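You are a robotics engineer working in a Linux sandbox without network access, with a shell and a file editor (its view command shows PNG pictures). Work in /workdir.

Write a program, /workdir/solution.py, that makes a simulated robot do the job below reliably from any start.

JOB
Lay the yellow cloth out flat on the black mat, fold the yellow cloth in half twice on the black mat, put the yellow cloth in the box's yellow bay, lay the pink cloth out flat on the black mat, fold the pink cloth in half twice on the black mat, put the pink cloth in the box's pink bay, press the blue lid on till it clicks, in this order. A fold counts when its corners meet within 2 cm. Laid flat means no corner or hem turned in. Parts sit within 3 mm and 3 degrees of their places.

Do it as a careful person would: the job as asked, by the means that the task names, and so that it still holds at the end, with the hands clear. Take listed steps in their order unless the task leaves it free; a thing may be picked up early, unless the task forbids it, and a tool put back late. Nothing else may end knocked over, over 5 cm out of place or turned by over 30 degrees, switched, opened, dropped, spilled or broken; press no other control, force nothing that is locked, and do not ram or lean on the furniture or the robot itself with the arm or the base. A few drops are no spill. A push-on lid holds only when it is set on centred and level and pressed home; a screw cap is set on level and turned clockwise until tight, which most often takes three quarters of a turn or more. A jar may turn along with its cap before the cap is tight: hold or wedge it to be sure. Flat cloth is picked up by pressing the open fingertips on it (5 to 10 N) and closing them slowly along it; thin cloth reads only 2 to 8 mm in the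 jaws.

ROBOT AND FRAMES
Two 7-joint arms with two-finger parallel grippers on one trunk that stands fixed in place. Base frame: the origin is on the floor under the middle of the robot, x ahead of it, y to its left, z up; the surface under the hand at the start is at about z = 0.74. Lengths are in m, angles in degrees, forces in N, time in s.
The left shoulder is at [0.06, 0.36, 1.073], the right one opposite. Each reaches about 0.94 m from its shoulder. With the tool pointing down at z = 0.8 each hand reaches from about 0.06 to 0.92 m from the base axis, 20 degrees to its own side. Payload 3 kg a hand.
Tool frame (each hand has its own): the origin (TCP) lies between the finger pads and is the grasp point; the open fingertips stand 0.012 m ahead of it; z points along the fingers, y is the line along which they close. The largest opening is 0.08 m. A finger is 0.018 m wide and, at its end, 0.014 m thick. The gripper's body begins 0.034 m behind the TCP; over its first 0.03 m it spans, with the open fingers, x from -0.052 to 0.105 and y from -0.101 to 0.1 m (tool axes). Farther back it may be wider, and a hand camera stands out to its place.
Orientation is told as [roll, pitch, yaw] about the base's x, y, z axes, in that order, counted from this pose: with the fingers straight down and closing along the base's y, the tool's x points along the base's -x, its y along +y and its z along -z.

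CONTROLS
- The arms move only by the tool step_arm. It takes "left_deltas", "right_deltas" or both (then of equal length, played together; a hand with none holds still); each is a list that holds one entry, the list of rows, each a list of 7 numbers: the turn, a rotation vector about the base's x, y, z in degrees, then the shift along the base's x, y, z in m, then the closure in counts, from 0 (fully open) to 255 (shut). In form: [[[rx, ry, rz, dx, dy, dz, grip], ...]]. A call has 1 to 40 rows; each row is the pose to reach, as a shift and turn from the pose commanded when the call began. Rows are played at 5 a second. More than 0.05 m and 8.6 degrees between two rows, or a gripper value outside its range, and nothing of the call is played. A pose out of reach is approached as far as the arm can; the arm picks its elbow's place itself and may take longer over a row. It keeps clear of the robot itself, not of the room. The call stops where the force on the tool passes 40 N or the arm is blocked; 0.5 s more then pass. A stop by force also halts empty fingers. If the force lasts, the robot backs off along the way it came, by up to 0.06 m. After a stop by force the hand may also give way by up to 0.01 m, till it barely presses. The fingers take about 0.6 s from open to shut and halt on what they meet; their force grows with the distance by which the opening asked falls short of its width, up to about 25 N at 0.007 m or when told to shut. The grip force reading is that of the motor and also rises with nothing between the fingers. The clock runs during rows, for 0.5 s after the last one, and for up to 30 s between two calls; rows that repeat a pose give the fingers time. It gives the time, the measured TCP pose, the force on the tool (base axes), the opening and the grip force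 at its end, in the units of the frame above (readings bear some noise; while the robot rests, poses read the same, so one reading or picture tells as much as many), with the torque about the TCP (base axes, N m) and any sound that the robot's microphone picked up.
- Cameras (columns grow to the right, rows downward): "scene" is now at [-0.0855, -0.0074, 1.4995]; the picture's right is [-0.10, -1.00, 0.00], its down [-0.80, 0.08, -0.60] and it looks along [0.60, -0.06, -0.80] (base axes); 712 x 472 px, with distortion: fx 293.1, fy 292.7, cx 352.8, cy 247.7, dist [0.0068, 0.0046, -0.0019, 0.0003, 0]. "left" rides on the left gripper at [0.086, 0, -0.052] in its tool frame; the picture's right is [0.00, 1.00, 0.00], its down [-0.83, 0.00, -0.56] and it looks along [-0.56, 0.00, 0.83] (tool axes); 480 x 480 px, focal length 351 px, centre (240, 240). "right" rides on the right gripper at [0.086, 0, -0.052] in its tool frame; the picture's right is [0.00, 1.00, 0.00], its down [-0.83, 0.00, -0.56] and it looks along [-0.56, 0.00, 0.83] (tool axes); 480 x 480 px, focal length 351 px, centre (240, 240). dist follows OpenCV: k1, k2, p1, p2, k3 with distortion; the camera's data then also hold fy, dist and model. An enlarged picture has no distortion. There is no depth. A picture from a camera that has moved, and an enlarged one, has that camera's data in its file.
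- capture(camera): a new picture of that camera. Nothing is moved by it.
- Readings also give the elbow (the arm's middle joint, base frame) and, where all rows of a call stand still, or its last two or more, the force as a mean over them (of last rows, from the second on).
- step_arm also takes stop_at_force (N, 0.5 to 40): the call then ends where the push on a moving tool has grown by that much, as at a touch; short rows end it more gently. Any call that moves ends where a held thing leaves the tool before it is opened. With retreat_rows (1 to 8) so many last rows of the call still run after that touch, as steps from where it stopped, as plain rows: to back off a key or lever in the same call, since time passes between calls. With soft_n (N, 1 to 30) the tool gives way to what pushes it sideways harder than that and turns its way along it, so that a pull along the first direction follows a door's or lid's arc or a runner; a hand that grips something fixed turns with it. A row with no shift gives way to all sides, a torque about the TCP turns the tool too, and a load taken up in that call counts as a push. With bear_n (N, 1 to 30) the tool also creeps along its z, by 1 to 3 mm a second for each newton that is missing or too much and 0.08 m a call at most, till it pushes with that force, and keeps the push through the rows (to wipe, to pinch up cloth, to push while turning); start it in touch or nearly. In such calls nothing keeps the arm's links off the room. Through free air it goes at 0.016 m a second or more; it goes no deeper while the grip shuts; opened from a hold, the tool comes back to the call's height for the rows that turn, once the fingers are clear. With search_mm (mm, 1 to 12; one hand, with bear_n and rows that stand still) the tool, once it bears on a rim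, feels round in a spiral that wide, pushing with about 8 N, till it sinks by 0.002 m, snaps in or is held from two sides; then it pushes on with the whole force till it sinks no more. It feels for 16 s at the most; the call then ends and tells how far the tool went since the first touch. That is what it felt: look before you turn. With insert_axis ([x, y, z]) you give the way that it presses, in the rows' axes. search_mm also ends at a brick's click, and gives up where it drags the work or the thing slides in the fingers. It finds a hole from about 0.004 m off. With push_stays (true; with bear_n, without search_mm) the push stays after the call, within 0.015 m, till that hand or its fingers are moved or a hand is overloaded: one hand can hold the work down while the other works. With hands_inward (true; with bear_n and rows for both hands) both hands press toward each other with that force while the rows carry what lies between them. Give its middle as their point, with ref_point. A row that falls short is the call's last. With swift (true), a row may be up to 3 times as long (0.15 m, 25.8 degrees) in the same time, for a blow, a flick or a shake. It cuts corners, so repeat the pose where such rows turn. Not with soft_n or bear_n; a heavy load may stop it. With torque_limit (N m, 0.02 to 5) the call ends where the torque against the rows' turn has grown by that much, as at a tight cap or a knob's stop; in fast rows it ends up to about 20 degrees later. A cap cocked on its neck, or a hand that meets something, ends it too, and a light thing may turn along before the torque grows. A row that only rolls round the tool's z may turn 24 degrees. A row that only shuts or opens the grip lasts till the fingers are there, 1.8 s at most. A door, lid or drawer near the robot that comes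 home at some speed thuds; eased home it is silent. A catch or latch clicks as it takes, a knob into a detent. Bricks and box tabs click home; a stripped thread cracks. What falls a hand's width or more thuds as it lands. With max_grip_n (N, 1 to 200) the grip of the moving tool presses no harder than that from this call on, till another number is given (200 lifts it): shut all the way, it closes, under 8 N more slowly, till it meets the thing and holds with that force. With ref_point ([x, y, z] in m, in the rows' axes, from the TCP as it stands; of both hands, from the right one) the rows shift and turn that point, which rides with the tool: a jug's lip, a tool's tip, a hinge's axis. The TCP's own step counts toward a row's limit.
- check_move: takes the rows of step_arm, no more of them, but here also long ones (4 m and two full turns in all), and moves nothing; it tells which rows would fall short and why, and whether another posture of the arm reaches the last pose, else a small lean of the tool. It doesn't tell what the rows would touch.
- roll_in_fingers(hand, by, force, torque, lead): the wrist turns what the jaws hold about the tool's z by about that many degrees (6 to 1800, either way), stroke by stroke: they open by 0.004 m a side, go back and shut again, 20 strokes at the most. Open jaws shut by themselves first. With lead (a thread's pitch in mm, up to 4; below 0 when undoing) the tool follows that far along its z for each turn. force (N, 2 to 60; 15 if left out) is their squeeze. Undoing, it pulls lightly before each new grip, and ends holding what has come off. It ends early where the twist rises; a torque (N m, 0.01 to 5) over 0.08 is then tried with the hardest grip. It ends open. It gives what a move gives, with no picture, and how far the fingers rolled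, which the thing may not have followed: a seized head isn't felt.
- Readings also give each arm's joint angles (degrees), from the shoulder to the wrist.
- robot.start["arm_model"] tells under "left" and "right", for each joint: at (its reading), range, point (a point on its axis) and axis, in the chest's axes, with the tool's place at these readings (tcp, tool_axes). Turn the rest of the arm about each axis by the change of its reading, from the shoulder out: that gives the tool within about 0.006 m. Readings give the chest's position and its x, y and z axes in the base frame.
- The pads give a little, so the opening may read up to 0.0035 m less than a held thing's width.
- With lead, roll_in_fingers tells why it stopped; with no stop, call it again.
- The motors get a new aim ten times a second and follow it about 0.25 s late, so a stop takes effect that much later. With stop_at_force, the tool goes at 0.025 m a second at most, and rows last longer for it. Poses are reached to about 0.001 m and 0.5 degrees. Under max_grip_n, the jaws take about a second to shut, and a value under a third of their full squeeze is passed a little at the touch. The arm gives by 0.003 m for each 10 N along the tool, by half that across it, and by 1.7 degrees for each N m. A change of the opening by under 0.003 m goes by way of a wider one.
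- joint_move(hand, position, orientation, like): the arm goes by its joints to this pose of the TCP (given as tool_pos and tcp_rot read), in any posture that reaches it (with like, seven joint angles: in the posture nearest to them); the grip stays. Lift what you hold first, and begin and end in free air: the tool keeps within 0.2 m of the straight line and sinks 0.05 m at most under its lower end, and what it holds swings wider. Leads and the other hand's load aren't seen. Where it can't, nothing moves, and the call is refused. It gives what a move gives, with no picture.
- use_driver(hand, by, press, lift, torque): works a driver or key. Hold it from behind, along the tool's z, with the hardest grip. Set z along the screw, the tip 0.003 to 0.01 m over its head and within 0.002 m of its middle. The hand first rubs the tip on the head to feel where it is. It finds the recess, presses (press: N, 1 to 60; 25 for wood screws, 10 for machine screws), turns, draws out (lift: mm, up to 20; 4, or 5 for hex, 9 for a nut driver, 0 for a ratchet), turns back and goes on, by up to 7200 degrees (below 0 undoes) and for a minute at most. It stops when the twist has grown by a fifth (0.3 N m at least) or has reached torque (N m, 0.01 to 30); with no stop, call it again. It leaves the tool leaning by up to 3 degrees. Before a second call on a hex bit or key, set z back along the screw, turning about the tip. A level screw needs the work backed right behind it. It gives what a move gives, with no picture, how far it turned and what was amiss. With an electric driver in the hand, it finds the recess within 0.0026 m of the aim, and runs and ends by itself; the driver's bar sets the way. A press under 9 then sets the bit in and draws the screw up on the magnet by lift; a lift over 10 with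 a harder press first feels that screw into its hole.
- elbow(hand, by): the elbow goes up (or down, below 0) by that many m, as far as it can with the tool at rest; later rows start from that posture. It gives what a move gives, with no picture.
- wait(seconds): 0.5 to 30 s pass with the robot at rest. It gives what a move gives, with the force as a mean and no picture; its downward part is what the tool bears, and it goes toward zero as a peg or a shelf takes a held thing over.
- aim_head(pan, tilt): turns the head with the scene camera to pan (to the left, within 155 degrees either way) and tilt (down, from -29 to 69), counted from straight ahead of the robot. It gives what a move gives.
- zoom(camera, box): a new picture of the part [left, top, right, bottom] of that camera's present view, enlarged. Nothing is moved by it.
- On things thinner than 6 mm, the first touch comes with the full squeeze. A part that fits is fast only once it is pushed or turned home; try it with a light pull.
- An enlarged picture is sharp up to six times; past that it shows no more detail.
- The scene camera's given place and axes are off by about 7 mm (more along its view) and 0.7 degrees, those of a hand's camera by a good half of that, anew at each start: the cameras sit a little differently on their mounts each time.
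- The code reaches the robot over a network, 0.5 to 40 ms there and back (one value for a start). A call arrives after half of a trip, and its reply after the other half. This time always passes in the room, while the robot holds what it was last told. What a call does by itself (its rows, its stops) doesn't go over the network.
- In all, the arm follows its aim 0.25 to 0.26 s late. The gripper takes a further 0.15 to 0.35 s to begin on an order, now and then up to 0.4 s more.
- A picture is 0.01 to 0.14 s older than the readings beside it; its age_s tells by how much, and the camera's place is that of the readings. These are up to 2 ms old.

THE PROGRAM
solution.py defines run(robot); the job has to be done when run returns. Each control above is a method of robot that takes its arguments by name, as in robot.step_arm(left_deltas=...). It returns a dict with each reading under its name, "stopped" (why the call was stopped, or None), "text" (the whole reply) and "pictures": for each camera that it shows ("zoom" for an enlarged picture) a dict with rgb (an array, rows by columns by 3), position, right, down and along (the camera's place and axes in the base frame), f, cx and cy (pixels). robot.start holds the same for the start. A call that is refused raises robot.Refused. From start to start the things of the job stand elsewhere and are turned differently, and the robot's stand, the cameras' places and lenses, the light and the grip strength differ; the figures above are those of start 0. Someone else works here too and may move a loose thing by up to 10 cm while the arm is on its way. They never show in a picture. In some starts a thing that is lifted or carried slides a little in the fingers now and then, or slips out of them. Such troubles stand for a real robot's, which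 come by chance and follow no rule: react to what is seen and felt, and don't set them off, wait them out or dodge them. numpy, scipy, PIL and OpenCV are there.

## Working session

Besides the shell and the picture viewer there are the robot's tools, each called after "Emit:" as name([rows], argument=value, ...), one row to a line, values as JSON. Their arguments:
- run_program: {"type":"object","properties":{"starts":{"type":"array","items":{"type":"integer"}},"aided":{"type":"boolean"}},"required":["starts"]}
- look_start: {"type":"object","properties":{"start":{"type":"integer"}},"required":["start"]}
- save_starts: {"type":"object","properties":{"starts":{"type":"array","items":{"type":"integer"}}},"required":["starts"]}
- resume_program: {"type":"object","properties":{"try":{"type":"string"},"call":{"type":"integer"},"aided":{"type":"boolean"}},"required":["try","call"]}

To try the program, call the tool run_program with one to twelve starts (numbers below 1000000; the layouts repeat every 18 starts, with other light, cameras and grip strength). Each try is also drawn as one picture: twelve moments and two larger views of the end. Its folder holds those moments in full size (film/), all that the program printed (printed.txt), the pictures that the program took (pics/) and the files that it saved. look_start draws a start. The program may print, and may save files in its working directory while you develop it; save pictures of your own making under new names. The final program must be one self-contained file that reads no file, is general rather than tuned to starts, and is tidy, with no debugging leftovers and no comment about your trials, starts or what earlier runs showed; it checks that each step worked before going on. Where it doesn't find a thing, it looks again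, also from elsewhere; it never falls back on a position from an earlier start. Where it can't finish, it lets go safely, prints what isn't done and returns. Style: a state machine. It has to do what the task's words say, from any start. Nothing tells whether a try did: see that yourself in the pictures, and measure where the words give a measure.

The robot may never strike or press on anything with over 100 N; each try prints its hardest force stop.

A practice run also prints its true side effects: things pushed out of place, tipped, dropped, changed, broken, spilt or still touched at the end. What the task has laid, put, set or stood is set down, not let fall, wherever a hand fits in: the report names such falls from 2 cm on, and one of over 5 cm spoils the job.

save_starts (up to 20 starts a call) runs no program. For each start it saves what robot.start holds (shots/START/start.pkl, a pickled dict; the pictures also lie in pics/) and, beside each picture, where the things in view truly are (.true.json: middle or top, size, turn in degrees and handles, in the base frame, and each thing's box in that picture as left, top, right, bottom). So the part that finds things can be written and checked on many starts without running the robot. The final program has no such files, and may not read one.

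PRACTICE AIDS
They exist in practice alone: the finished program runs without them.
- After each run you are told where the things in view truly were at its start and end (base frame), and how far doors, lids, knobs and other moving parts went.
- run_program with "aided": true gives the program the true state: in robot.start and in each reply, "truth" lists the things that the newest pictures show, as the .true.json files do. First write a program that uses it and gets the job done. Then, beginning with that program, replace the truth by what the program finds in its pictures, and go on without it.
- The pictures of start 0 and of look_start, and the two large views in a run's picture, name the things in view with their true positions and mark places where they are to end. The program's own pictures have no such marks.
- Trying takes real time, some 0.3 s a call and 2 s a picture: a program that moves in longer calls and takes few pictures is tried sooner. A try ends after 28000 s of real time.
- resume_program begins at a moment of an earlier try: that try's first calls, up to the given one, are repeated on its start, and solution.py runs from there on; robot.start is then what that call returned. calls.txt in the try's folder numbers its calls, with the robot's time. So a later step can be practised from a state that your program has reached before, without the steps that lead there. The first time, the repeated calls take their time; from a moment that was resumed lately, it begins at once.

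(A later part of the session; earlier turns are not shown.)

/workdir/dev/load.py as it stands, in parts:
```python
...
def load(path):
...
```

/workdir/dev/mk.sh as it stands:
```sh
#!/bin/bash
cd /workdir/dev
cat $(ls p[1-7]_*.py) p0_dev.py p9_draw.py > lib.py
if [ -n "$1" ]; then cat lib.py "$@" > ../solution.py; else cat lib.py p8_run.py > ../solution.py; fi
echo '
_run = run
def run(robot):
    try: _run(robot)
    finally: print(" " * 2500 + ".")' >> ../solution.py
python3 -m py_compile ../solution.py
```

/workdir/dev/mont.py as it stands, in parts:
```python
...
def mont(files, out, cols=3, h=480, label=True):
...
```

```bash
cd /workdir/dev; cat p5_hands.py
```

```text
# ---------------------------------------------------------------- handling a cloth

CLOTH_GRIP_N = 9
PRESS_N = 5
LANDING_LEAN = 16


class Handler:
    """The robot's skills: looking, pinching, spreading and folding."""

    def __init__(self, robot):
        self.arms, self.eyes = Arms(robot), Eyes(robot)
        self.table = None

    # ---- getting about

    def go_to(self, goals, rest=0):
        """Move through free air; a hand without a goal stands aside."""
        arms = self.arms
        low = {h: arms.shifted(h, dz=max(0.835 - arms.aim[h][2], 0.0)) for h in HANDS}
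        goals = {h: goals[h] if h in goals else parked(h) for h in HANDS}
        if max(dist(goals[h][:3], arms.aim[h][:3]) + dist(goals[h][3:], arms.aim[h][3:]) / 300 for h in HANDS) > 0.006:
            rise = [low] if min(arms.aim[h][2] for h in HANDS) < 0.82 else []
            arms.travel(ways_of(rise + route(low, goals)), rest)

    def set_jaws(self, gaps):
        self.arms.set_gap(gaps, max_grip_n=CLOTH_GRIP_N if self.holding() else 200)

    def holding(self):
        return [h for h in HANDS if self.arms.gap[h] == 0 and self.arms.width(h) > 0.001]

    # ---- looking

    def look_at(self, colour, place):
        """The cloth near a place, seen from two sides; None if it is not wholly in view."""
        self.arms.gap = {h: OPEN for h in HANDS}
        target = [*place, MAT_Z]
        if abs(place[1] - self.table.mat.centre[1]) < 0.15:
            stances = [{h: aimed([min(place[0], 0.52), place[1] + SIDE[h] * 0.14, MAT_Z + 0.38], target)
                        for h in HANDS}]
        else:
            hand = "left" if place[1] > 0 else "right"
            stances = [{hand: aimed([min(place[0], 0.64), place[1] + aside, MAT_Z + 0.34], target)}
                       for aside in (-0.1, 0.1)]
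        views = []
        for stance in stances:
            self.go_to(stance, rest=2)
            for hand in stance:
                whole = self.eyes.capture(hand)
                mask = cloth_mask(whole, colour, (whole.eye[2] - MAT_Z) / whole.focal[0])
                if mask is None or mask.sum() < 2000 or mask.sum() > mask[2:-2, 2:-2].sum():
                    return None
                views.append(self.eyes.sharpen(whole, mask))
        trace("save", "sight", dict(views=views, colour=colour, mat=self.table.mat))  # DEV
        return Sight(views, colour)

    # ---- taking hold and letting go

    def touch_down(self, hands, push=PRESS_N):
        arms = self.arms
        for _ in range(4):
            arms.play({h: [arms.aim[h]] * 3 for h in hands}, bear_n=push)
            if all(arms.force(h)[2] > push / 3 for h in hands):
                return

    def set_fingertips(self, poses, push=PRESS_N):
        self.arms.move({h: [above(p, 0.024), above(p, 0.012), above(p, 0.005)] for h, p in poses.items()})
        self.touch_down(poses, push)

    def close_on_cloth(self, hands):
        """Close the pressed fingertips along the cloth, and lift a little to feel what stays in them."""
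        arms = self.arms
        for _ in range(4):
            if arms.play({h: [arms.aim[h]] for h in hands}, {h: [0.0] for h in hands},
                         bear_n=PRESS_N, max_grip_n=CLOTH_GRIP_N):
                break
        trace("widths", [arms.width(h) for h in hands])  # DEV
        thick = [h for h in hands if arms.width(h) > 0.006]
        if thick:
            for h in thick: trace("own", self, h)  # DEV
            arms.play({h: [arms.aim[h]] * 5 for h in thick}, bear_n=2, max_grip_n=2 * CLOTH_GRIP_N)
            trace("widths+", [arms.width(h) for h in hands])  # DEV
        lifted = {h: arms.shifted(h, dz=0.012) for h in hands}
        arms.move(lifted, rest=2) or arms.move(lifted, rest=2)
        trace("lifted", [arms.width(h) for h in hands])  # DEV

    def pinch(self, poses, gaps, deeper):
        """Pinch the cloth up at these poses; a hand that comes up empty tries once more, shifted by `deeper`."""
        arms = self.arms
        self.set_jaws(gaps)
        self.go_to({h: above(p, 0.075) for h, p in poses.items()})
        self.set_fingertips(poses)
        self.close_on_cloth(poses)
        empty = [h for h in poses if h not in self.holding()]
        if empty:
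            again = {h: poses[h] + [*deeper[h], 0, 0, 0, 0] for h in empty}
            arms.move({h: above(again[h], 0.04) for h in empty})
            self.set_jaws({h: gaps[h] + 0.008 for h in empty})
            self.set_fingertips(again)
            self.close_on_cloth(empty)
        if any(h not in self.holding() for h in poses):
            raise Mishap("a pinch came up empty")

    def carry(self, stages, **options):
        """Move through these stages with the cloth in hand."""
        arms, hands = self.arms, list(stages[0])
        for _ in range(3):
            done = arms.move(ways_of(stages), **options)
            if any(h not in self.holding() for h in hands):
                raise Mishap("the cloth slipped from a hand")
            if done:
                return
            stages = stages[int(np.argmin([dist(s[hands[0]][:3], arms.aim[hands[0]][:3]) for s in stages])):]
        raise Mishap(arms.reply["stopped"] or "a pose was out of reach")

    def release(self, hands, gap=0.036):
        arms = self.arms
        arms.set_gap({h: gap for h in hands})
        arms.move({h: [arms.shifted(h, dz=0.015), arms.shifted(h, dz=0.08)] for h in hands})

    def put_down(self):
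        """After a mishap: lay whatever cloth is still held on the mat, let go and rise."""
        arms, hands = self.arms, self.holding()
        if hands and max(arms.aim[h][2] for h in hands) > PINCH_Z + 0.03:
            for h in set(HANDS) - set(hands):
                arms.move({h: [arms.shifted(h, dz=0.05), parked(h)]})
            middle = np.mean([arms.aim[h][:2] for h in hands], 0)
            way = unit(np.mean([SHOULDER[h][:2] for h in hands], 0) - self.table.mat.centre)
            top = 1.09 if len(hands) == 1 else 1.0
            for place, z in ((middle, top), (self.table.mat.centre - 0.18 * way, top),
                             (self.table.mat.centre + 0.13 * way, PINCH_Z + 0.008)):
                shift = place - np.mean([arms.aim[h][:2] for h in hands], 0)
                stage = {h: within_reach(h, pose(arms.aim[h][:2] + shift, z, arms.aim[h][5])) for h in hands}
                arms.move(stage) or arms.move(stage)
        arms.set_gap({h: max(arms.gap[h], 0.036) for h in HANDS})
        arms.move({h: arms.shifted(h, dz=max(0.86 - arms.aim[h][2], 0.0)) for h in HANDS})

    # ---- laying flat

    def shake(self, hands, heights):
        arms = self.arms
        arms.play({h: [arms.shifted(h, dz=dz) for dz in heights] for h in hands}, swift=True)

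    def drag(self, hand, grip, tip):
        """Lift the cloth by one tip and trail it across the mat."""
        _, hang, laid = self.table.plan_trail(hand, grip.yaw, tip.out)
        self.pinch({hand: pose(grip.xy, PINCH_Z, grip.yaw)}, {hand: grip.gap}, {hand: -0.012 * tip.out})
        lifted = within_reach(hand, pose(grip.xy * 0.8 + hang[:2] * 0.2, 1.05, grip.yaw))
        self.carry([{hand: lifted}, {hand: hang}], step=0.07, turn=16, swift=True)
        self.shake([hand], (0.07, -0.03, 0.07, -0.03, 0.07, 0, 0, 0))
        self.carry([{hand: above(laid, 0.008)}, {hand: laid}])
        self.release([hand])

    def stretch(self, pair, limit=0.31):
        """Draw the hands apart till the cloth is taut between them."""
        arms = self.arms
        line = arms.aim["left"][:3] - arms.aim["right"][:3]
        grow = unit(line) * (limit - np.linalg.norm(line)) / 2
        arms.move({h: arms.shifted(h, *(SIDE[h] * grow)) for h in HANDS}, step=0.01, stop_at_force=1.5)
        pair.span = dist(arms.aim["left"][:2], arms.aim["right"][:2]) - 0.003
        trace("span", pair.span)  # DEV
        if len(self.holding()) < 2:
            raise Mishap("the cloth slipped from a hand")

    def spread(self, pair, way, body, gentle):
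        """Lift the cloth by two tips, stretch it, shake it out and trail it along the mat."""
        table, grips, yaw = self.table, pair.grips, self.table.mat.yaw
        forward = way * direction(yaw)
        end = table.landing_for(pair, way)
        self.pinch(pair.pinches(), {h: grips[h].gap for h in HANDS},
                   {h: 0.01 * unit(body - grips[h].xy) for h in HANDS})
        pair.span -= 0.003
        self.carry(pair.swing(end - TRAIL * forward, yaw, (0.1, 0.27)))
        self.stretch(pair)
        wider = table.landing_for(pair, way)
        end = table.mat.at([0.03 * way, 0.03]) if wider is None else wider
        if not gentle:
            self.carry([pair.at(end - TRAIL * forward, yaw, 0.27)])
            self.shake(HANDS, (0.06, -0.02, 0.06, -0.02, 0.04, 0, 0))
        last = [pair.at(end + forward * ahead, yaw, height) for ahead, height in ((0.012, 0.035), (0.0, 0.008))]
        self.carry([pair.at(end - TRAIL * forward, yaw, 0.245),
                    *({h: leaned(p, forward, LANDING_LEAN) for h, p in stage.items()} for stage in last)])
        self.release(HANDS)

    def slide(self, first, last, gap=0.0, push=4):
        """Press the fingertips on the cloth and draw it along."""
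        arms = self.arms
        self.set_jaws({h: gap for h in first})
        self.go_to({h: above(p, 0.06) for h, p in first.items()})
        self.set_fingertips(first, push)
        for _ in range(3):
            if arms.move({h: above(p, arms.aim[h][2] - p[2]) for h, p in last.items()}, step=0.008, bear_n=push):
                break
        arms.move({h: [arms.shifted(h, dz=0.015), arms.shifted(h, dz=0.07)] for h in first})

    # ---- folding

    def hang_fold(self, pair, deeper, centre, yaw, way):
        """Pinch the cloth at both ends of its middle line, lift it so that its halves hang, and lay it down."""
        arms = self.arms
        self.pinch(pair.pinches(), {h: PINCH_GAP for h in HANDS}, deeper)
        half = CLOTH_SIZE / 2
        forward = way * direction(yaw)
        arms.go(pair.at(pair.centre, pair.yaw, half + 0.015), step=0.03)
        start = centre - forward * (half / 2 + 0.05)
        arms.go(ways_of(pair.swing(start, yaw, (half + 0.015,) * 2)[1:]), rest=3)
        arms.go(ways_of([pair.at(centre + forward * (half / 2 - 0.018), yaw, 0.02),
                         pair.at(centre + forward * (half / 2 - 0.006), yaw, 0.008)]), step=0.025)
        self.release(HANDS, 0.03)
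```

```bash
cd /workdir/dev; cat x1.py; echo ------; cat e20.py; echo ------; cat xt.py; echo -----; cat e24.py; echo -----; cat p0_dev.py; echo ----; cat p9_draw.py; echo ----; cat log.sh mont.py load.py
```

```text
def survey(w):
    arms, eyes = w.arms, w.eyes
    w.go_to({})
    scene = eyes.capture("scene"); mat = find_mat(scene)
    views = [eyes.zoom_on(scene, with_height(mat.corners(0.04), MAT_Z))]
    w.go_to({h: aimed([min(mat.centre[0] - 0.02, 0.58), mat.centre[1] + SIDE[h] * 0.26, MAT_Z + 0.36], [*mat.centre, MAT_Z], -SIDE[h] * 90) for h in HANDS}, rest=2)
    views += [eyes.capture(h) for h in HANDS]
    c = mat.centre
    w.go_to({h: aimed([min(c[0], 0.52), c[1] + SIDE[h] * 0.14, MAT_Z + 0.38], [*c, MAT_Z]) for h in HANDS}, rest=2)
    views += [eyes.capture(h) for h in HANDS]
    mat = calibrate(eyes, views, mat)
    scene.correct(eyes.error["scene"]); w.scene = scene
    w.table = Table(mat, Rectangle(mat.centre + [0.01, -0.275], 0, BOX_SIZE))
    print("STATE", repr(dict(error={k: v.round(5).tolist() for k, v in eyes.error.items()}, mat=[*mat.centre.round(4).tolist(), round(mat.yaw, 2)])))

def restore(w, state):
    w.eyes.error = {k: np.array(v) for k, v in state["error"].items()}
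    mat = Rectangle(state["mat"][:2], state["mat"][2], (MAT_SIZE, MAT_SIZE))
    w.table = Table(mat, Rectangle(mat.centre + [0.01, -0.275], 0, BOX_SIZE))

def heap_cells(w, colour):
    g = Grid((0.55, 0.2), 0.5, 0.003)
    m = opened(colour_mask(w.scene.from_above(g, 0.752), colour), 4)
    return g.points[blobs(m)[0]]

def look(w, colour, place=None):
    s = w.look_at(colour, w.table.mat.centre if place is None else place)
    if s is None:
        print("SEARCH"); w.go_to({}, rest=2); w.scene = w.eyes.capture("scene")
        s = w.look_at(colour, heap_cells(w, colour).mean(0))
    r = s.rectangle
    print("   area", round(s.area, 4), r.size.round(3), round(r.yaw), "fill", round(s.area / r.size.prod(), 3), [round(dist(t.xy, p) * 1000) for t, p in zip(s.corners, r.corners())], [round(t.belief, 2) for t in s.corners], "t", round(w.arms.reply["time_s"]))
    return s

def choose(w, sight, held):
    edges = list(sight.edges()); options = []
    for value, a, b in edges:
        if dist(a.xy, b.xy) > 0.125: options.append([value, a, b])
    for a, b in itertools.combinations(sight.tips, 2):
        d = dist(a.xy, b.xy)
        if d > 0.24: options.append([float(np.interp(d, [0.24, 0.32], [0.15, 0.3])), a, b])
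    for o in options:
        if len(held) == 2 and all(min(dist(t.xy, p) for p in held) < 0.06 for t in o[1:]): o[0] *= 0.35
    best = None
    for value, a, b in sorted(options, key=lambda o: -o[0])[:6]:
        if value < 0.15 or (best and value < best[0]): break
        plan = w.table.plan_spread(sight, a, b)
        print("   option %.2f" % value, a.xy.round(3), b.xy.round(3), plan and round(plan[0], 2))
        if plan and (best is None or value * (1.1 - 0.07 * plan[0]) > best[0]): best = (value * (1.1 - 0.07 * plan[0]), plan)
    if best: return "spread", best[1], edges
    for t in sorted(sight.tips, key=lambda t: -(t.belief + 2 * dist(t.xy, sight.centre)) + 0.7 * any(dist(t.xy, p) < 0.05 for p in held)):
        plan = w.table.plan_drag(sight, t)
        if plan: return "drag", (*plan, t), edges

def flaw(s):
    """How far the outline strays from a whole square, in m."""
    cs = [t.xy for t in s.corners]
    sides = [dist(cs[k], cs[k - 1]) for k in range(4)]
    stray = max(np.min([np.abs(cross(unit(cs[k] - cs[k - 1]), s.edge - cs[k])) for k in range(4)], 0))
    return stray, max(sides) - min(sides), min(sides), abs(dist(cs[0], cs[2]) - dist(cs[1], cs[3]))

def is_flat(w, s):
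    stray, uneven, least, skew = flaw(s)
    off = w.table.mat.outside(s.edge).max()
    print("   flaw stray %.1f uneven %.1f least %.1f skew %.1f off %.1f" % tuple(1000 * np.array([stray, uneven, least, skew, off])))
    return stray < 0.007 and uneven < 0.01 and least > 0.24 and skew < 0.015 and min(t.belief for t in s.corners) > 0.3 and off < -0.004

def choose_slide(w, s):
    best = None
    for value, a, b in s.edges():
        if value > 0.4 and dist(a.xy, b.xy) > 0.22:
            plan = w.table.plan_slide(s, a, b)
            if plan:
                mid = lambda poses: (poses["left"][:2] + poses["right"][:2]) / 2
                forward = -perp(unit(b.xy - a.xy))
                depth = np.ptp(s.edge @ forward)
                score = value + 8 * dist(mid(plan[0]), mid(plan[1])) + 10 * (CLOTH_SIZE - s.area / dist(a.xy, b.xy)) - abs(plan[0]["left"][5] + 90) / 200
                print("   option slide", round(value, 2), round(score, 2))
                if best is None or score > best[0]: best = (score, plan)

def flatten(w, colour, place, cycles=10):
    held = []; slides = 0; before = 0
    for it in range(cycles):
        s = look(w, colour, place); place = None
        if s.area > 0.05 and is_flat(w, s):
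            trace("img", "sight", draw_sight(s)); print("FLAT", it); return s
        plan = s.area > 0.047 and (slides == 0 or (slides < 3 and (s.area > before + 0.001 or s.area > 0.061))) and choose_slide(w, s)
        before = s.area
        try:
            if plan:
                print("CYCLE", it, "slide"); slides += 1; held = []
                trace("img", "sight", draw_sight(s, [Grip(p[:2], p[5]) for poses in plan for p in poses.values()], gap=0.0))
                w.slide(*plan); continue
            slides = 0
            kind, plan, edges = choose(w, s, held); print("CYCLE", it, kind)
            trace("img", "sight", draw_sight(s, [plan[1]] if kind == "drag" else list(plan[1].grips.values()), edges=edges))
            if kind == "drag":
                w.drag(*plan); held = [w.arms.aim[plan[0]][:2]]
            else:
                w.spread(plan[1], plan[2], s.centre, s.area > 0.048); held = [w.arms.aim[h][:2] for h in HANDS]
        except Mishap as e:
            print("MISHAP", str(e)[:80]); w.put_down(); held = []
    s = look(w, colour); trace("img", "sight", draw_sight(s))

def mid_hem(s, a, b):
    d = s.edge - (a + b) / 2; u = unit(b - a)
    return s.edge[np.argmin(np.abs(d @ u) * 5 + np.abs(cross(u, d)))]

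def fold1(w, s):
    cs = [t.xy for t in s.corners]
    l, r = mid_hem(s, cs[0], cs[1]), mid_hem(s, cs[2], cs[3]); u = unit(l - r)
    pair = Pair({"left": Grip(l - u * 0.012), "right": Grip(r + u * 0.012)})
    w.hang_fold(pair, {"left": -u * 0.004, "right": u * 0.004}, w.table.mat.centre, 50, 1)
------
def run(robot):
    w = Handler(robot); survey(w); mat = w.table.mat
    colour, other = ("yellow", "pink") if round(mat.centre[0] * 20 - 0.9) % 4 == 0 else ("pink", "yellow")
    w.table.other_cloth = heap_cells(w, other)[::5]
    s = flatten(w, colour, heap_cells(w, colour).mean(0))
    if not s: return
    fold1(w, s)
    s = look(w, colour); trace("img", "sight", draw_sight(s))
------
STATE = {'error': {'scene': [0.00363, -0.00203, -0.00473, 0.00492, -0.01028, -0.00313], 'left': [0.00041, 0.00279, 0.00433, -0.00357, -0.00256, 0.0067], 'right': [-0.00196, 0.0035, -0.00182, -0.00126, 0.0037, -0.00985]}, 'mat': [0.544, 0.0705, 0.31]}
_W = [0]
def own(w, h, n=""):
    _W[0] += 1
    cv2.imwrite("w_%02d%s.jpg" % (_W[0], n), w.eyes.capture(h).rgb[..., ::-1])
def quick(w, colour):
    """look without enlargements"""
    keep = w.eyes.sharpen; w.eyes.sharpen = lambda whole, mask: whole
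    try: return look(w, colour)
    finally: w.eyes.sharpen = keep
def strip(w, s, name, half=(0.15, 0.085)):
    r = Rectangle.around(s.edge, -40)
    u, v = np.meshgrid(np.arange(-half[0], half[0], 0.0003), np.arange(-half[1], half[1], 0.0003))
    _W[0] += 1
    cv2.imwrite("s_%02d%s.jpg" % (_W[0], name), s.views[1].sample(r.at(np.stack([u, v], -1)), MAT_Z + 0.003)[..., ::-1])
-----
def middle_ends(s):
    r = Rectangle.around(s.edge, -40); cs = [min(s.tips, key=lambda t: dist(t.xy, c)).xy for c in r.corners()]
    return mid_hem(s, cs[0], cs[1]), mid_hem(s, cs[2], cs[3])

def notch(w, s, depth):
    spine, hem = middle_ends(s); u = unit(spine - hem)
    yaw = wrap(heading(u) - 90) + 90
    first = {"right": trailing(hem + u * 0.008, yaw, u, 12)}
    last = {"right": trailing(hem + u * (0.008 + depth), yaw, u, 12)}
    w.slide(first, last, gap=PINCH_GAP)

def fold2(w, s):
    spine, hem = middle_ends(s); u = unit(spine - hem)
    pair = Pair({"left": Grip(spine - u * 0.012), "right": Grip(hem + u * 0.008)}, lean=15)
    print("span", pair.span, pair.yaw)
    w.hang_fold(pair, {"left": -u * 0.003, "right": u * 0.002}, w.table.mat.centre, 0, -1)

def run(robot):
    w = Handler(robot); restore(w, STATE); arms = w.arms
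    s = flatten(w, "pink", None)
    fold1(w, s); s = look(w, "pink"); strip(w, s, "a")
    notch(w, s, 0.018); s = look(w, "pink"); strip(w, s, "b")
    try: fold2(w, s)
    except Mishap as e: print("MISHAP", e); w.put_down()
    s = look(w, "pink"); strip(w, s, "c", (0.1, 0.1))
-----


import pickle, time
_T0 = time.time()
_N = [0]; _O = [0]
def trace(kind, *a):
    if kind == "step":
        arms, opt = a; l = arms.reply
        print("   . t=%.1f r%.0f" % (l["time_s"], time.time() - _T0), *["%s %s %s F%s w%.4f g%.0f" % (h[0].upper(), np.round(l[h + "_tool_pos"], 3).tolist(), np.round(l[h + "_tcp_rot"]).astype(int).tolist(), np.round(l[h + "_contact_force"]).astype(int).tolist(), l[h + "_grip_width"], l[h + "_grip_force"]) for h in ("left", "right")], opt or "", ("STOP:" + l["stopped"][:150]) if l["stopped"] else "", *[s[:200] for s in l["text"].split("\n") if s and not s.startswith(("time_s", "left_", "right_", "chest", "head", "left joints", "right joints", "stopped in", "force stops", "stops so"))], flush=True)
    elif kind == "calib":
        x, r, n = a
        print("calib mat", np.round(x[:4], 4), "rms %.2f" % np.sqrt(np.mean(np.minimum(r[:-18] ** 2, 4))), n, np.round(x[4:] * 1000, 1).tolist())
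    elif kind == "save":
        _N[0] += 1
        name = "%02d_%s" % (_N[0], a[0])
        def plain(o):
            if isinstance(o, View):
                d = dict(o.__dict__); d["rgb"] = cv2.imencode(".png", o.rgb)[1]; return ("View", d)
            if isinstance(o, Rectangle): return ("Rect", dict(o.__dict__))
            if isinstance(o, (list, tuple)): return [plain(i) for i in o]
            if isinstance(o, dict): return {k: plain(v) for k, v in o.items()}
            return o
        pickle.dump(plain(a[1]), open(name + ".pkl", "wb")); print("saved", name, "real %.0f" % (time.time() - _T0))
    elif kind == "own":
        _O[0] += 1; cv2.imwrite("o_%02d_%02d%s.jpg" % (_N[0], _O[0], a[1][0]), a[0].eyes.zoom(a[1], [130, 200, 350, 420]).rgb[..., ::-1])
    elif kind == "img":
        cv2.imwrite("%02d_%s.jpg" % (_N[0], a[0]), a[1][..., ::-1], [cv2.IMWRITE_JPEG_QUALITY, 92])
    else:
        print(kind, *[np.round(i, 4).tolist() if isinstance(i, (np.ndarray, float)) else i for i in a], flush=True)
----


def draw_sight(sight, marks=(), centre=None, half=0.2, cell=0.0008, edges=(), gap=None):
    grid = Grid(sight.centre if centre is None else centre, half, cell)
    v = sight.views[1]
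    im = v.from_above(grid, MAT_Z + 0.005).copy()
    at = lambda t, d=0.0: grid.pixels(v.raised(t.xy + t.out * d, MAT_Z + t.height, MAT_Z + 0.005))
    for i, t in enumerate(sight.tips):
        p, q = at(t), at(t, 0.02)
        col = (0, 255, 0) if t.belief > 0.5 else (0, 200, 255)
        cv2.line(im, tuple((p + (q - p) * 0.15).astype(int)), tuple((p + (q - p) * 0.5).astype(int)), col, 1)
        cv2.putText(im, "%d" % min(99, t.belief * 100), tuple((q + [-9, 5]).astype(int)), 0, 0.5, col, 1, cv2.LINE_AA)
    for k, (val, a, b) in enumerate(sorted(edges, key=lambda e: -e[0])[:2]):
        col = [(0, 0, 255), (255, 255, 255)][k]
        cv2.line(im, tuple(at(a).astype(int)), tuple(at(b).astype(int)), col, 1, cv2.LINE_AA)
        cv2.putText(im, "%d" % (val * 100), tuple(((at(a) + at(b)) / 2).astype(int)), 0, 0.7, col, 2, cv2.LINE_AA)
    for m in marks:
        for k in (1, -1):
            q = Rectangle(m.xy + k * direction(m.yaw + 90) * ((m.gap if gap is None else gap) / 2 + 0.007), m.yaw, (0.018, 0.014))
            cv2.polylines(im, [grid.pixels(q.corners()).astype(np.int32)], True, (255, 0, 0) if m.pressed else (255, 0, 255), 1, cv2.LINE_AA)
    cv2.putText(im, "%d" % (sight.area * 1e4), (5, grid.size - 8), 0, 0.8, (0, 255, 255), 2, cv2.LINE_AA)
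    return im
----
#!/bin/bash
# log.sh dir : non-step lines + stops
grep -v '^   \. \|^saved\|option\|STATE\|^ *\.$\|^ *$' $1/printed.txt | cut -c1-${2:-140} | tr '\n' ';' | tr -s ' '; echo
grep 'STOP\|out of reach' $1/printed.txt | grep -v 'as much as' | sed 's/the readings are.*//' | cut -c1-330
import sys, cv2, numpy as np, glob, os
def mont(files, out, cols=3, h=480, label=True):
    ims = []
    for f in files:
        im = cv2.imread(f) if isinstance(f, str) else f
        im = cv2.resize(im, (int(im.shape[1] * h / im.shape[0]), h), interpolation=cv2.INTER_AREA)
        if label and isinstance(f, str): cv2.putText(im, os.path.basename(f)[:-4], (4, 16), 0, 0.5, (0, 255, 0), 1)
        ims.append(im)
    rows = [np.hstack(ims[i:i + cols]) for i in range(0, len(ims), cols)]
    W = max(r.shape[1] for r in rows)
    cv2.imwrite(out, np.vstack([np.pad(r, ((0, 0), (0, W - r.shape[1]), (0, 0))) for r in rows]))
if __name__ == '__main__':
    mont([f for f in sys.argv[3:] if os.path.exists(f)], '/workdir/dev/m.png', int(sys.argv[1]), int(sys.argv[2]))
import pickle, cv2, numpy as np
import lib
def load(path):
    def back(o):
        if isinstance(o, tuple) and len(o) == 2 and o[0] == 'View':
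            v = lib.View.__new__(lib.View); v.__dict__.update(o[1]); v.rgb = cv2.imdecode(v.rgb, 1); return v
        if isinstance(o, tuple) and len(o) == 2 and o[0] == 'Rect':
            v = lib.Rectangle.__new__(lib.Rectangle); v.__dict__.update(o[1]); return v
        if isinstance(o, (list, tuple)): return [back(i) for i in o]
        if isinstance(o, dict): return {k: back(v) for k, v in o.items()}
        return o
    return back(pickle.load(open(path, 'rb')))
def show(im, name='m'): cv2.imwrite(f'/workdir/dev/{name}.png', im[..., ::-1] if im.ndim == 3 else im)
```

```bash
cd /workdir/dev; cat old/xs.py; ls old; ls ../runs; ls ../runs/007_start*; cat ../shots/0/*true.json | head -120; ls ../shots/0 ../shots/0/pics
```

```text
def scoop(w, edges, outs, yaws, reach=0.022, clear=0.005, roll=1.0, push=6, steps=6):
    arms = w.arms; gap = reach + clear
    poses = {h: leaned(pose(edges[h] - outs[h] * (reach - clear) / 2, PINCH_Z + 0.001, yaws[h]), -outs[h], roll) for h in edges}
    for h in poses: arms.gap[h] = gap
    ways = {h: [p + [0, 0, 0.06, 0, 0, 0]] for h, p in poses.items()}
    for h in HANDS:
        if h not in poses: ways[h] = [w.parked(h)]
    arms.travel(ways, rest=0)
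    arms.move({h: [p + [0, 0, dz, 0, 0, 0] for dz in (0.03, 0.014, 0.008)] for h, p in poses.items()})
    w.touch_down(poses, push)
    print("   moments", {h: round(float(np.array(arms.reply[h + "_moment"])[:2] @ perp(outs[h])), 3) for h in poses})
    gaps = np.linspace(gap, 0, steps + 1)[1:]
    start = {h: arms.aim[h].copy() for h in poses}
    for _ in range(3):
        left = [g for g in gaps if g < max(arms.width(h) for h in poses) - 0.002] or [0.0]
        if arms.play({h: [start[h] + [*(-outs[h] * (gap - g) / 2), 0, 0, 0, 0] for g in left] for h in poses}, {h: left for h in poses}, bear_n=push): break
    print("   widths", [arms.width(h) for h in poses])

def near_view(w, name, target, z=0.76, half=0.1):
    v = w.eyes.zoom_on(w.scene, with_height(Rectangle(target, 0, (2 * half, 2 * half)).corners(), z))
    cv2.imwrite("snap_%05d_%s.jpg" % (w.arms.reply["time_s"] * 10, name), v.rgb[..., ::-1])

def edge_points(sight, a, b, margin):
    """Points of the outline between corner a and corner b, `margin` from each."""
    pts = outline(sight.footprint, sight.grid); u = unit(b - a); res = []
    for q in (a + u * margin, b - u * margin):
        d = pts - q
        res.append(pts[np.argmin(np.abs(d @ u) * 5 + np.abs(cross(u, d)))])
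    return res

def relay(w, sight, a, b, L=0.24, tilt=15, reach=0.022, margin=0.018):
    arms = w.arms; c = w.table.mat.centre
    a, b = sorted((a, b), key=lambda p: -p[1])
    phi = wrap(heading(a - b) - 90); way = np.sign(direction(phi) @ (a - sight.centre)); out = way * direction(phi)
    scoop(w, dict(zip(HANDS, edge_points(sight, a, b, margin))), {h: out for h in HANDS}, {h: phi - SIDE[h] * 90 for h in HANDS}, reach)
    span = dist(arms.aim["left"][:2], arms.aim["right"][:2])
    def at(along, z, lean=0.0):
        ps = {h: leaned(p, [-way, 0], lean) for h, p in facing(c + [along * way, 0], 0, span, z).items()}
        return ps if z < 0.8 else {h: within_reach(h, p) for h, p in ps.items()}
    mid = {h: arms.shifted(h, *(-out * 0.08), 0.1) for h in HANDS}
    arms.move({h: [mid[h], at(-0.17, 1.0)[h]] for h in HANDS})
    span = (w.stretch(0.24, 1.5) or span) - 0.003
    w.eyes.zoom_on(w.scene, with_height(w.table.mat.corners(0.02) + [-0.17 * way, 0], 0.92))
    end = L / 2 - reach
    arms.move({h: [at(-0.16, 0.985)[h], at(end - 0.015, PINCH_Z + 0.02, tilt)[h], at(end, PINCH_Z + 0.009, tilt)[h]] for h in HANDS})
    let_go(w, HANDS, np.array([way, 0]))

def let_go(w, hands, go, gap=0.025):
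    arms = w.arms
    arms.set_gap({h: gap for h in hands})
    arms.move({h: [arms.shifted(h, *(go * 0.012), 0.012), arms.shifted(h, *(go * 0.025), 0.04), arms.shifted(h, *(go * 0.025), 0.08)] for h in hands})

def carry_over(w, targets, go, reach, tilt=15, rise=0.9, last=0.009):
    arms = w.arms; ways = {}
    for h, target in targets.items():
        p = arms.aim[h]; end = target - go * reach; R = dist(p[:2], end) / 2
        ways[h] = []
        for t in np.linspace(0, 1, 13)[1:]:
            share = 0.5 * (t + (1 - math.cos(math.pi * t)) / 2)
            z = PINCH_Z + last * t + rise * R * math.sin(math.pi * t)
            ways[h].append(leaned(pose(p[:2] + (end - p[:2]) * share, z, p[5]), -go, tilt * t))
    arms.move({h: v[:7] for h, v in ways.items()})
    w.snap()
    arms.move({h: v[7:] for h, v in ways.items()})
    w.snap()
    let_go(w, list(targets), go)

def fold1(w, sight, r, way, reach=0.022, margin=0.018):
    cs = [t.xy for t in corners_of(sight, r)]
    a, b, ta, tb = (cs[1], cs[2], cs[0], cs[3]) if way > 0 else (cs[0], cs[3], cs[1], cs[2])
    phi = wrap(heading(a - b) - 90); go = way * direction(phi)
    scoop(w, dict(zip(HANDS, edge_points(sight, a, b, margin))), {h: -go for h in HANDS}, {h: phi - SIDE[h] * 90 for h in HANDS}, reach)
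    u = unit(ta - tb); half = dist(w.arms.aim["left"][:2], w.arms.aim["right"][:2]) / 2
    carry_over(w, {h: (ta + tb) / 2 + SIDE[h] * u * half for h in HANDS}, go, reach)

def fold2(w, sight, r, hem_side, reach=0.025, off=0.04):
    long = int(np.argmax(r.size)); go = r.axes[long] * np.sign(r.axes[long][1]); side = perp(go) * np.sign(perp(go) @ hem_side)
    a, b, ta, tb = [min(sight.tips, key=lambda t: dist(t.xy, r.centre + go * i * r.size.max() / 2 + side * j * r.size.min() / 2)).xy for i, j in ((-1, 1), (-1, -1), (1, 1), (1, -1))]
    e = edge_points(sight, a, b, off)[0]
    scoop(w, {"right": e}, {"right": -go}, {"right": wrap(heading(go) + 90, 180, 45)}, reach, roll=2.0)
    carry_over(w, {"right": edge_points(sight, ta, tb, off)[0]}, go, reach, last=0.012)
    return go

def stow(w, sight, r, out, bay, reach=0.025):
    arms = w.arms; h = "right"
    k = int(np.argmax(np.abs(r.axes @ out))); out = r.axes[k] * np.sign(r.axes[k] @ out); depth = r.size[k]
    pts = outline(sight.footprint, sight.grid); d = pts - r.centre
    e = pts[np.argmin(np.abs(cross(out, d)) + (d @ out < 0))]
    scoop(w, {h: e}, {h: out}, {h: wrap(heading(out) + 90, 180, 45)}, reach, roll=4.0)
    go = direction(round(heading(out) / 90) * 90); yaw = wrap(heading(go) + 90, 180, arms.aim[h][5])
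    hang = depth - reach; floor = 0.744 + TIP
    arms.move({h: [arms.shifted(h, *(-out * 0.03), 0.05), arms.shifted(h, *(-out * 0.05), hang + 0.07)]}, step=0.03)
    w.snap()
    start = bay - go * 0.06
    arms.move({h: leaned(pose(start, floor + hang + 0.06, yaw), -go, 20)}, rest=3)
    near_view(w, "hang", start, 0.82, 0.13)
    end = bay + go * (depth / 2 - reach)
    arms.move({h: [leaned(pose(start, floor + hang + 0.005, yaw), -go, 20), leaned(pose((start + end) / 2, floor + hang / 2, yaw), -go, 15)]}, step=0.02)
    near_view(w, "half", bay, 0.78, 0.13)
    arms.move({h: leaned(pose(end, floor + 0.012, yaw), -go, 5)}, step=0.015)
    near_view(w, "down", bay, 0.78, 0.13)
    let_go(w, [h], go * 0.3)
    arms.travel({h: aimed([bay[0] - 0.02, bay[1], 1.0], [*bay, MAT_Z])})
    cv2.imwrite("99_sight.jpg", w.sharp(h, sight.colour).rgb[::-1, ::-1, ::-1])
e1.py
e10.py
e11.py
e12.py
e13.py
e14.py
e15.py
e16.py
e17.py
e2.py
e3.py
e4.py
e5.py
e6.py
e7.py
e8.py
e9.py
old_p2.txt
p4_old.txt
t1.py
t2.py
t3.py
t4.py
t5.py
t6.py
xf.py
xh.py
xlib.py
xs.py
xt.py
xw.py
002_start1
003_start1
004_start1
004_start2
004_start3
004_start4
005_start1
005_start3
006_start2
006_start3
007_start16
007_start3
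007_start4
007_start5
008_start16
009_start16
010_start16
010_start3
010_start4
010_start5
011_start5
012_start5
013_start5
014_start5
015_start5
016_start5
017_start5
018_start5
019_start5
020_start5
021_start5
022_start5
023_start0
023_start1
023_start2
023_start3
024_start0
024_start1
025_start1
026_start1
027_start0
027_start1
027_start2
027_start3
028_start1
029_start1
030_start1
../runs/007_start16:
01_box.pkl
02_sight.jpg
02_sight.pkl
03_sight.jpg
03_sight.pkl
04_sight.jpg
04_sight.pkl
05_sight.jpg
05_sight.pkl
06_sight.jpg
06_sight.pkl
07_sight.jpg
07_sight.pkl
08_sight.jpg
08_sight.pkl
09_sight.jpg
09_sight.pkl
calls.txt
film
film.png
pics
printed.txt
solution.py

../runs/007_start3:
01_box.pkl
02_sight.jpg
02_sight.pkl
03_sight.jpg
03_sight.pkl
04_sight.jpg
04_sight.pkl
05_sight.jpg
05_sight.pkl
06_sight.jpg
06_sight.pkl
07_sight.jpg
07_sight.pkl
08_sight.jpg
08_sight.pkl
09_sight.jpg
09_sight.pkl
calls.txt
film
film.png
pics
printed.txt
solution.py

../runs/007_start4:
calls.txt
film
film.png
pics
printed.txt
solution.py

../runs/007_start5:
01_box.pkl
02_sight.jpg
02_sight.pkl
03_sight.jpg
03_sight.pkl
04_sight.jpg
04_sight.pkl
05_sight.jpg
05_sight.pkl
06_sight.jpg
06_sight.pkl
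07_sight.jpg
07_sight.pkl
08_sight.jpg
08_sight.pkl
09_sight.jpg
09_sight.pkl
calls.txt
film
film.png
pics
printed.txt
solution.py
../shots/0:
pics
start.pkl

../shots/0/pics:
000_left.json
000_left.png
000_left.true.json
000_right.json
000_right.png
000_right.true.json
000_scene.json
000_scene.png
000_scene.true.jsoncat: '../shots/0/*true.json': No such file or directory
```

View /workdir/start0/pics/000_scene.png

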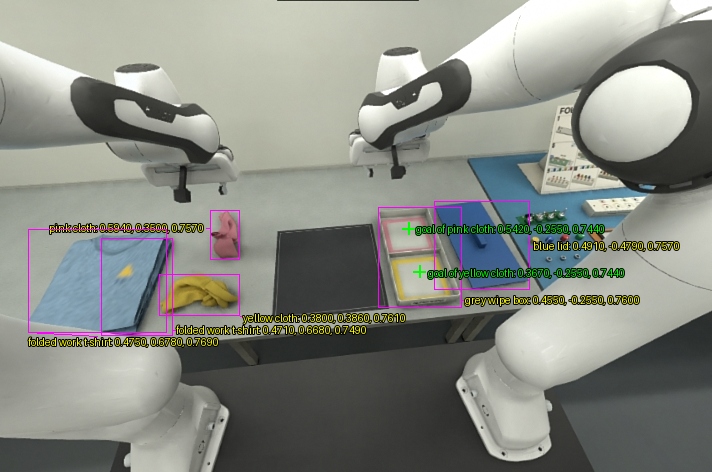

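```bash
cd /workdir/dev; python3 - <<'E'
import json
for s in (0,5):
    t=json.load(open(f'../shots/{s}/pics/000_scene.true.json'))
    for o in (t if isinstance(t,list) else t.get('things',t)): print(o)
E
./mk.sh x1.py e20.py; python3 - <<'E'
from load import *
from mont import mont
ims=[]
for s in (3,5,16):
    d=load(f'../runs/007_start{s}/01_box.pkl')
    print(type(d), d.keys() if isinstance(d,dict) else len(d))
    vs = d['views'] if isinstance(d,dict) else d
    for v in vs:
        print(v.camera, v.rgb.shape, v.eye.round(3)); ims.append(v.rgb[...,::-1].copy())
mont(ims,'m.png',cols=len(ims)//3,h=440)
E
```

```text
{'name': 'yellow cloth', 'centre': [0.38, 0.386, 0.761], 'corners': [[0.391, 0.316, 0.778], [0.424, 0.475, 0.744], [0.338, 0.486, 0.751], [0.352, 0.277, 0.759]], 'top_z': 0.8, 'box': [159, 274, 239, 315]}
{'name': 'black mat', 'top': [0.445, 0.02, 0.742], 'size': [0.33, 0.33], 'yaw': -90.0}
{'name': "box's yellow bay", 'top': [0.367, -0.255, 0.744], 'size': [0.168, 0.167], 'yaw': -90.0}
{'name': 'pink cloth', 'centre': [0.594, 0.35, 0.757], 'corners': [[0.718, 0.367, 0.741], [0.705, 0.4, 0.741], [0.515, 0.365, 0.764], [0.512, 0.3, 0.745]], 'top_z': 0.793, 'box': [210, 210, 239, 259]}
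{'name': "box's pink bay", 'top': [0.542, -0.255, 0.744], 'size': [0.168, 0.167], 'yaw': -90.0}
{'name': 'blue lid', 'centre': [0.491, -0.479, 0.757], 'size': [0.176, 0.35, 0.035], 'yaw': -87.0, 'tilt': 0, 'foot_top_z': [0.74, 0.775], 'box': [434, 201, 529, 289]}
{'name': 'grey wipe box', 'centre': [0.455, -0.255, 0.76], 'size': [0.176, 0.35, 0.04], 'yaw': -90.0, 'tilt': 0, 'foot_top_z': [0.74, 0.78], 'box': [378, 207, 461, 307]}
{'name': 'folded work t-shirt', 'centre': [0.475, 0.678, 0.769], 'size': [0.286, 0.372, 0.02], 'yaw': -89.0, 'tilt': 0, 'foot_top_z': [0.756, 0.781], 'box': [28, 229, 166, 332]}
{'name': 'folded work t-shirt', 'centre': [0.471, 0.668, 0.749], 'size': [0.286, 0.372, 0.02], 'yaw': -91.0, 'tilt': 0, 'foot_top_z': [0.736, 0.762], 'box': [101, 238, 172, 335]}
{'name': 'yellow cloth', 'centre': [0.465, 0.298, 0.761], 'corners': [[0.533, 0.32, 0.752], [0.428, 0.387, 0.741], [0.391, 0.353, 0.741], [0.497, 0.209, 0.741]], 'top_z': 0.8, 'box': [170, 258, 247, 314]}
{'name': 'black mat', 'top': [0.545, 0.02, 0.742], 'size': [0.33, 0.33], 'yaw': -90.0}
{'name': "box's yellow bay", 'top': [0.467, -0.255, 0.744], 'size': [0.168, 0.167], 'yaw': -90.0}
{'name': 'pink cloth', 'centre': [0.687, 0.281, 0.758], 'corners': [[0.798, 0.307, 0.758], [0.668, 0.352, 0.741], [0.589, 0.241, 0.751], [0.816, 0.266, 0.747]], 'top_z': 0.801, 'box': [199, 185, 242, 243]}
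{'name': "box's pink bay", 'top': [0.642, -0.255, 0.744], 'size': [0.168, 0.167], 'yaw': -90.0}
{'name': 'blue lid', 'centre': [0.563, -0.49, 0.757], 'size': [0.176, 0.35, 0.035], 'yaw': 86.0, 'tilt': 0, 'foot_top_z': [0.74, 0.775], 'box': [456, 180, 558, 277]}
{'name': 'grey wipe box', 'centre': [0.555, -0.255, 0.76], 'size': [0.176, 0.35, 0.04], 'yaw': -90.0, 'tilt': 0, 'foot_top_z': [0.74, 0.78], 'box': [377, 180, 473, 292]}
<class 'dict'> dict_keys(['view', 'whole', 'mat'])Traceback (most recent call last):
  File "<stdin>", line 7, in <module>
KeyError: 'views'
```

View /workdir/dev/m.png

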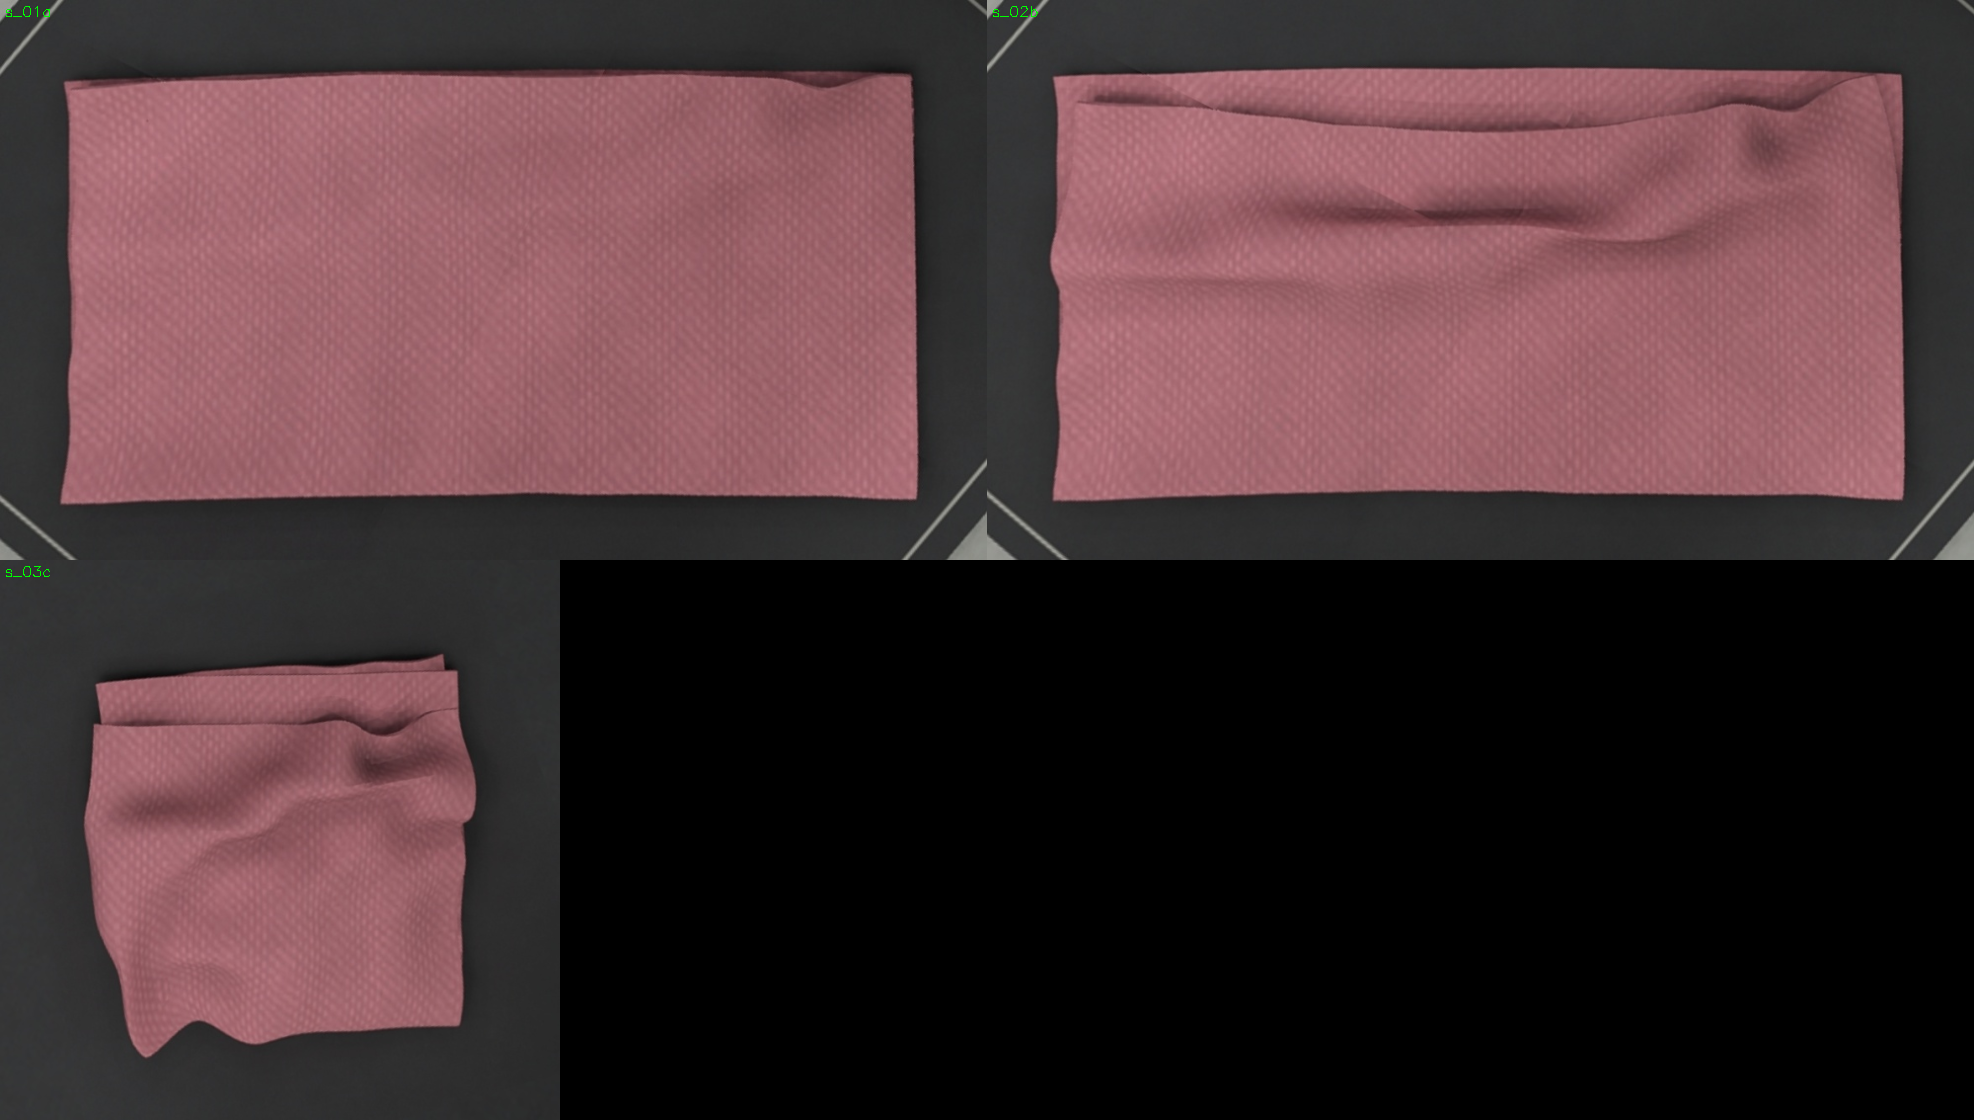

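```bash
cd /workdir/dev; python3 - <<'E'
from load import *
from mont import mont
ims=[]
for s in (3,5,16):
    d=load(f'../runs/007_start{s}/01_box.pkl')
    for v in (d['whole'],d['view']):
        print(v.camera, v.rgb.shape, v.eye.round(3)); ims.append(v.rgb[...,::-1].copy())
mont(ims[1::2],'m.png',cols=3,h=620)
E
```

```text
right (480, 480, 3) [ 0.577 -0.392  1.141]
right (960, 960, 3) [ 0.577 -0.392  1.141]
right (480, 480, 3) [ 0.549 -0.348  1.14 ]
right (960, 960, 3) [ 0.549 -0.348  1.14 ]
right (480, 480, 3) [ 0.498 -0.256  1.142]
right (960, 960, 3) [ 0.498 -0.256  1.142]
```

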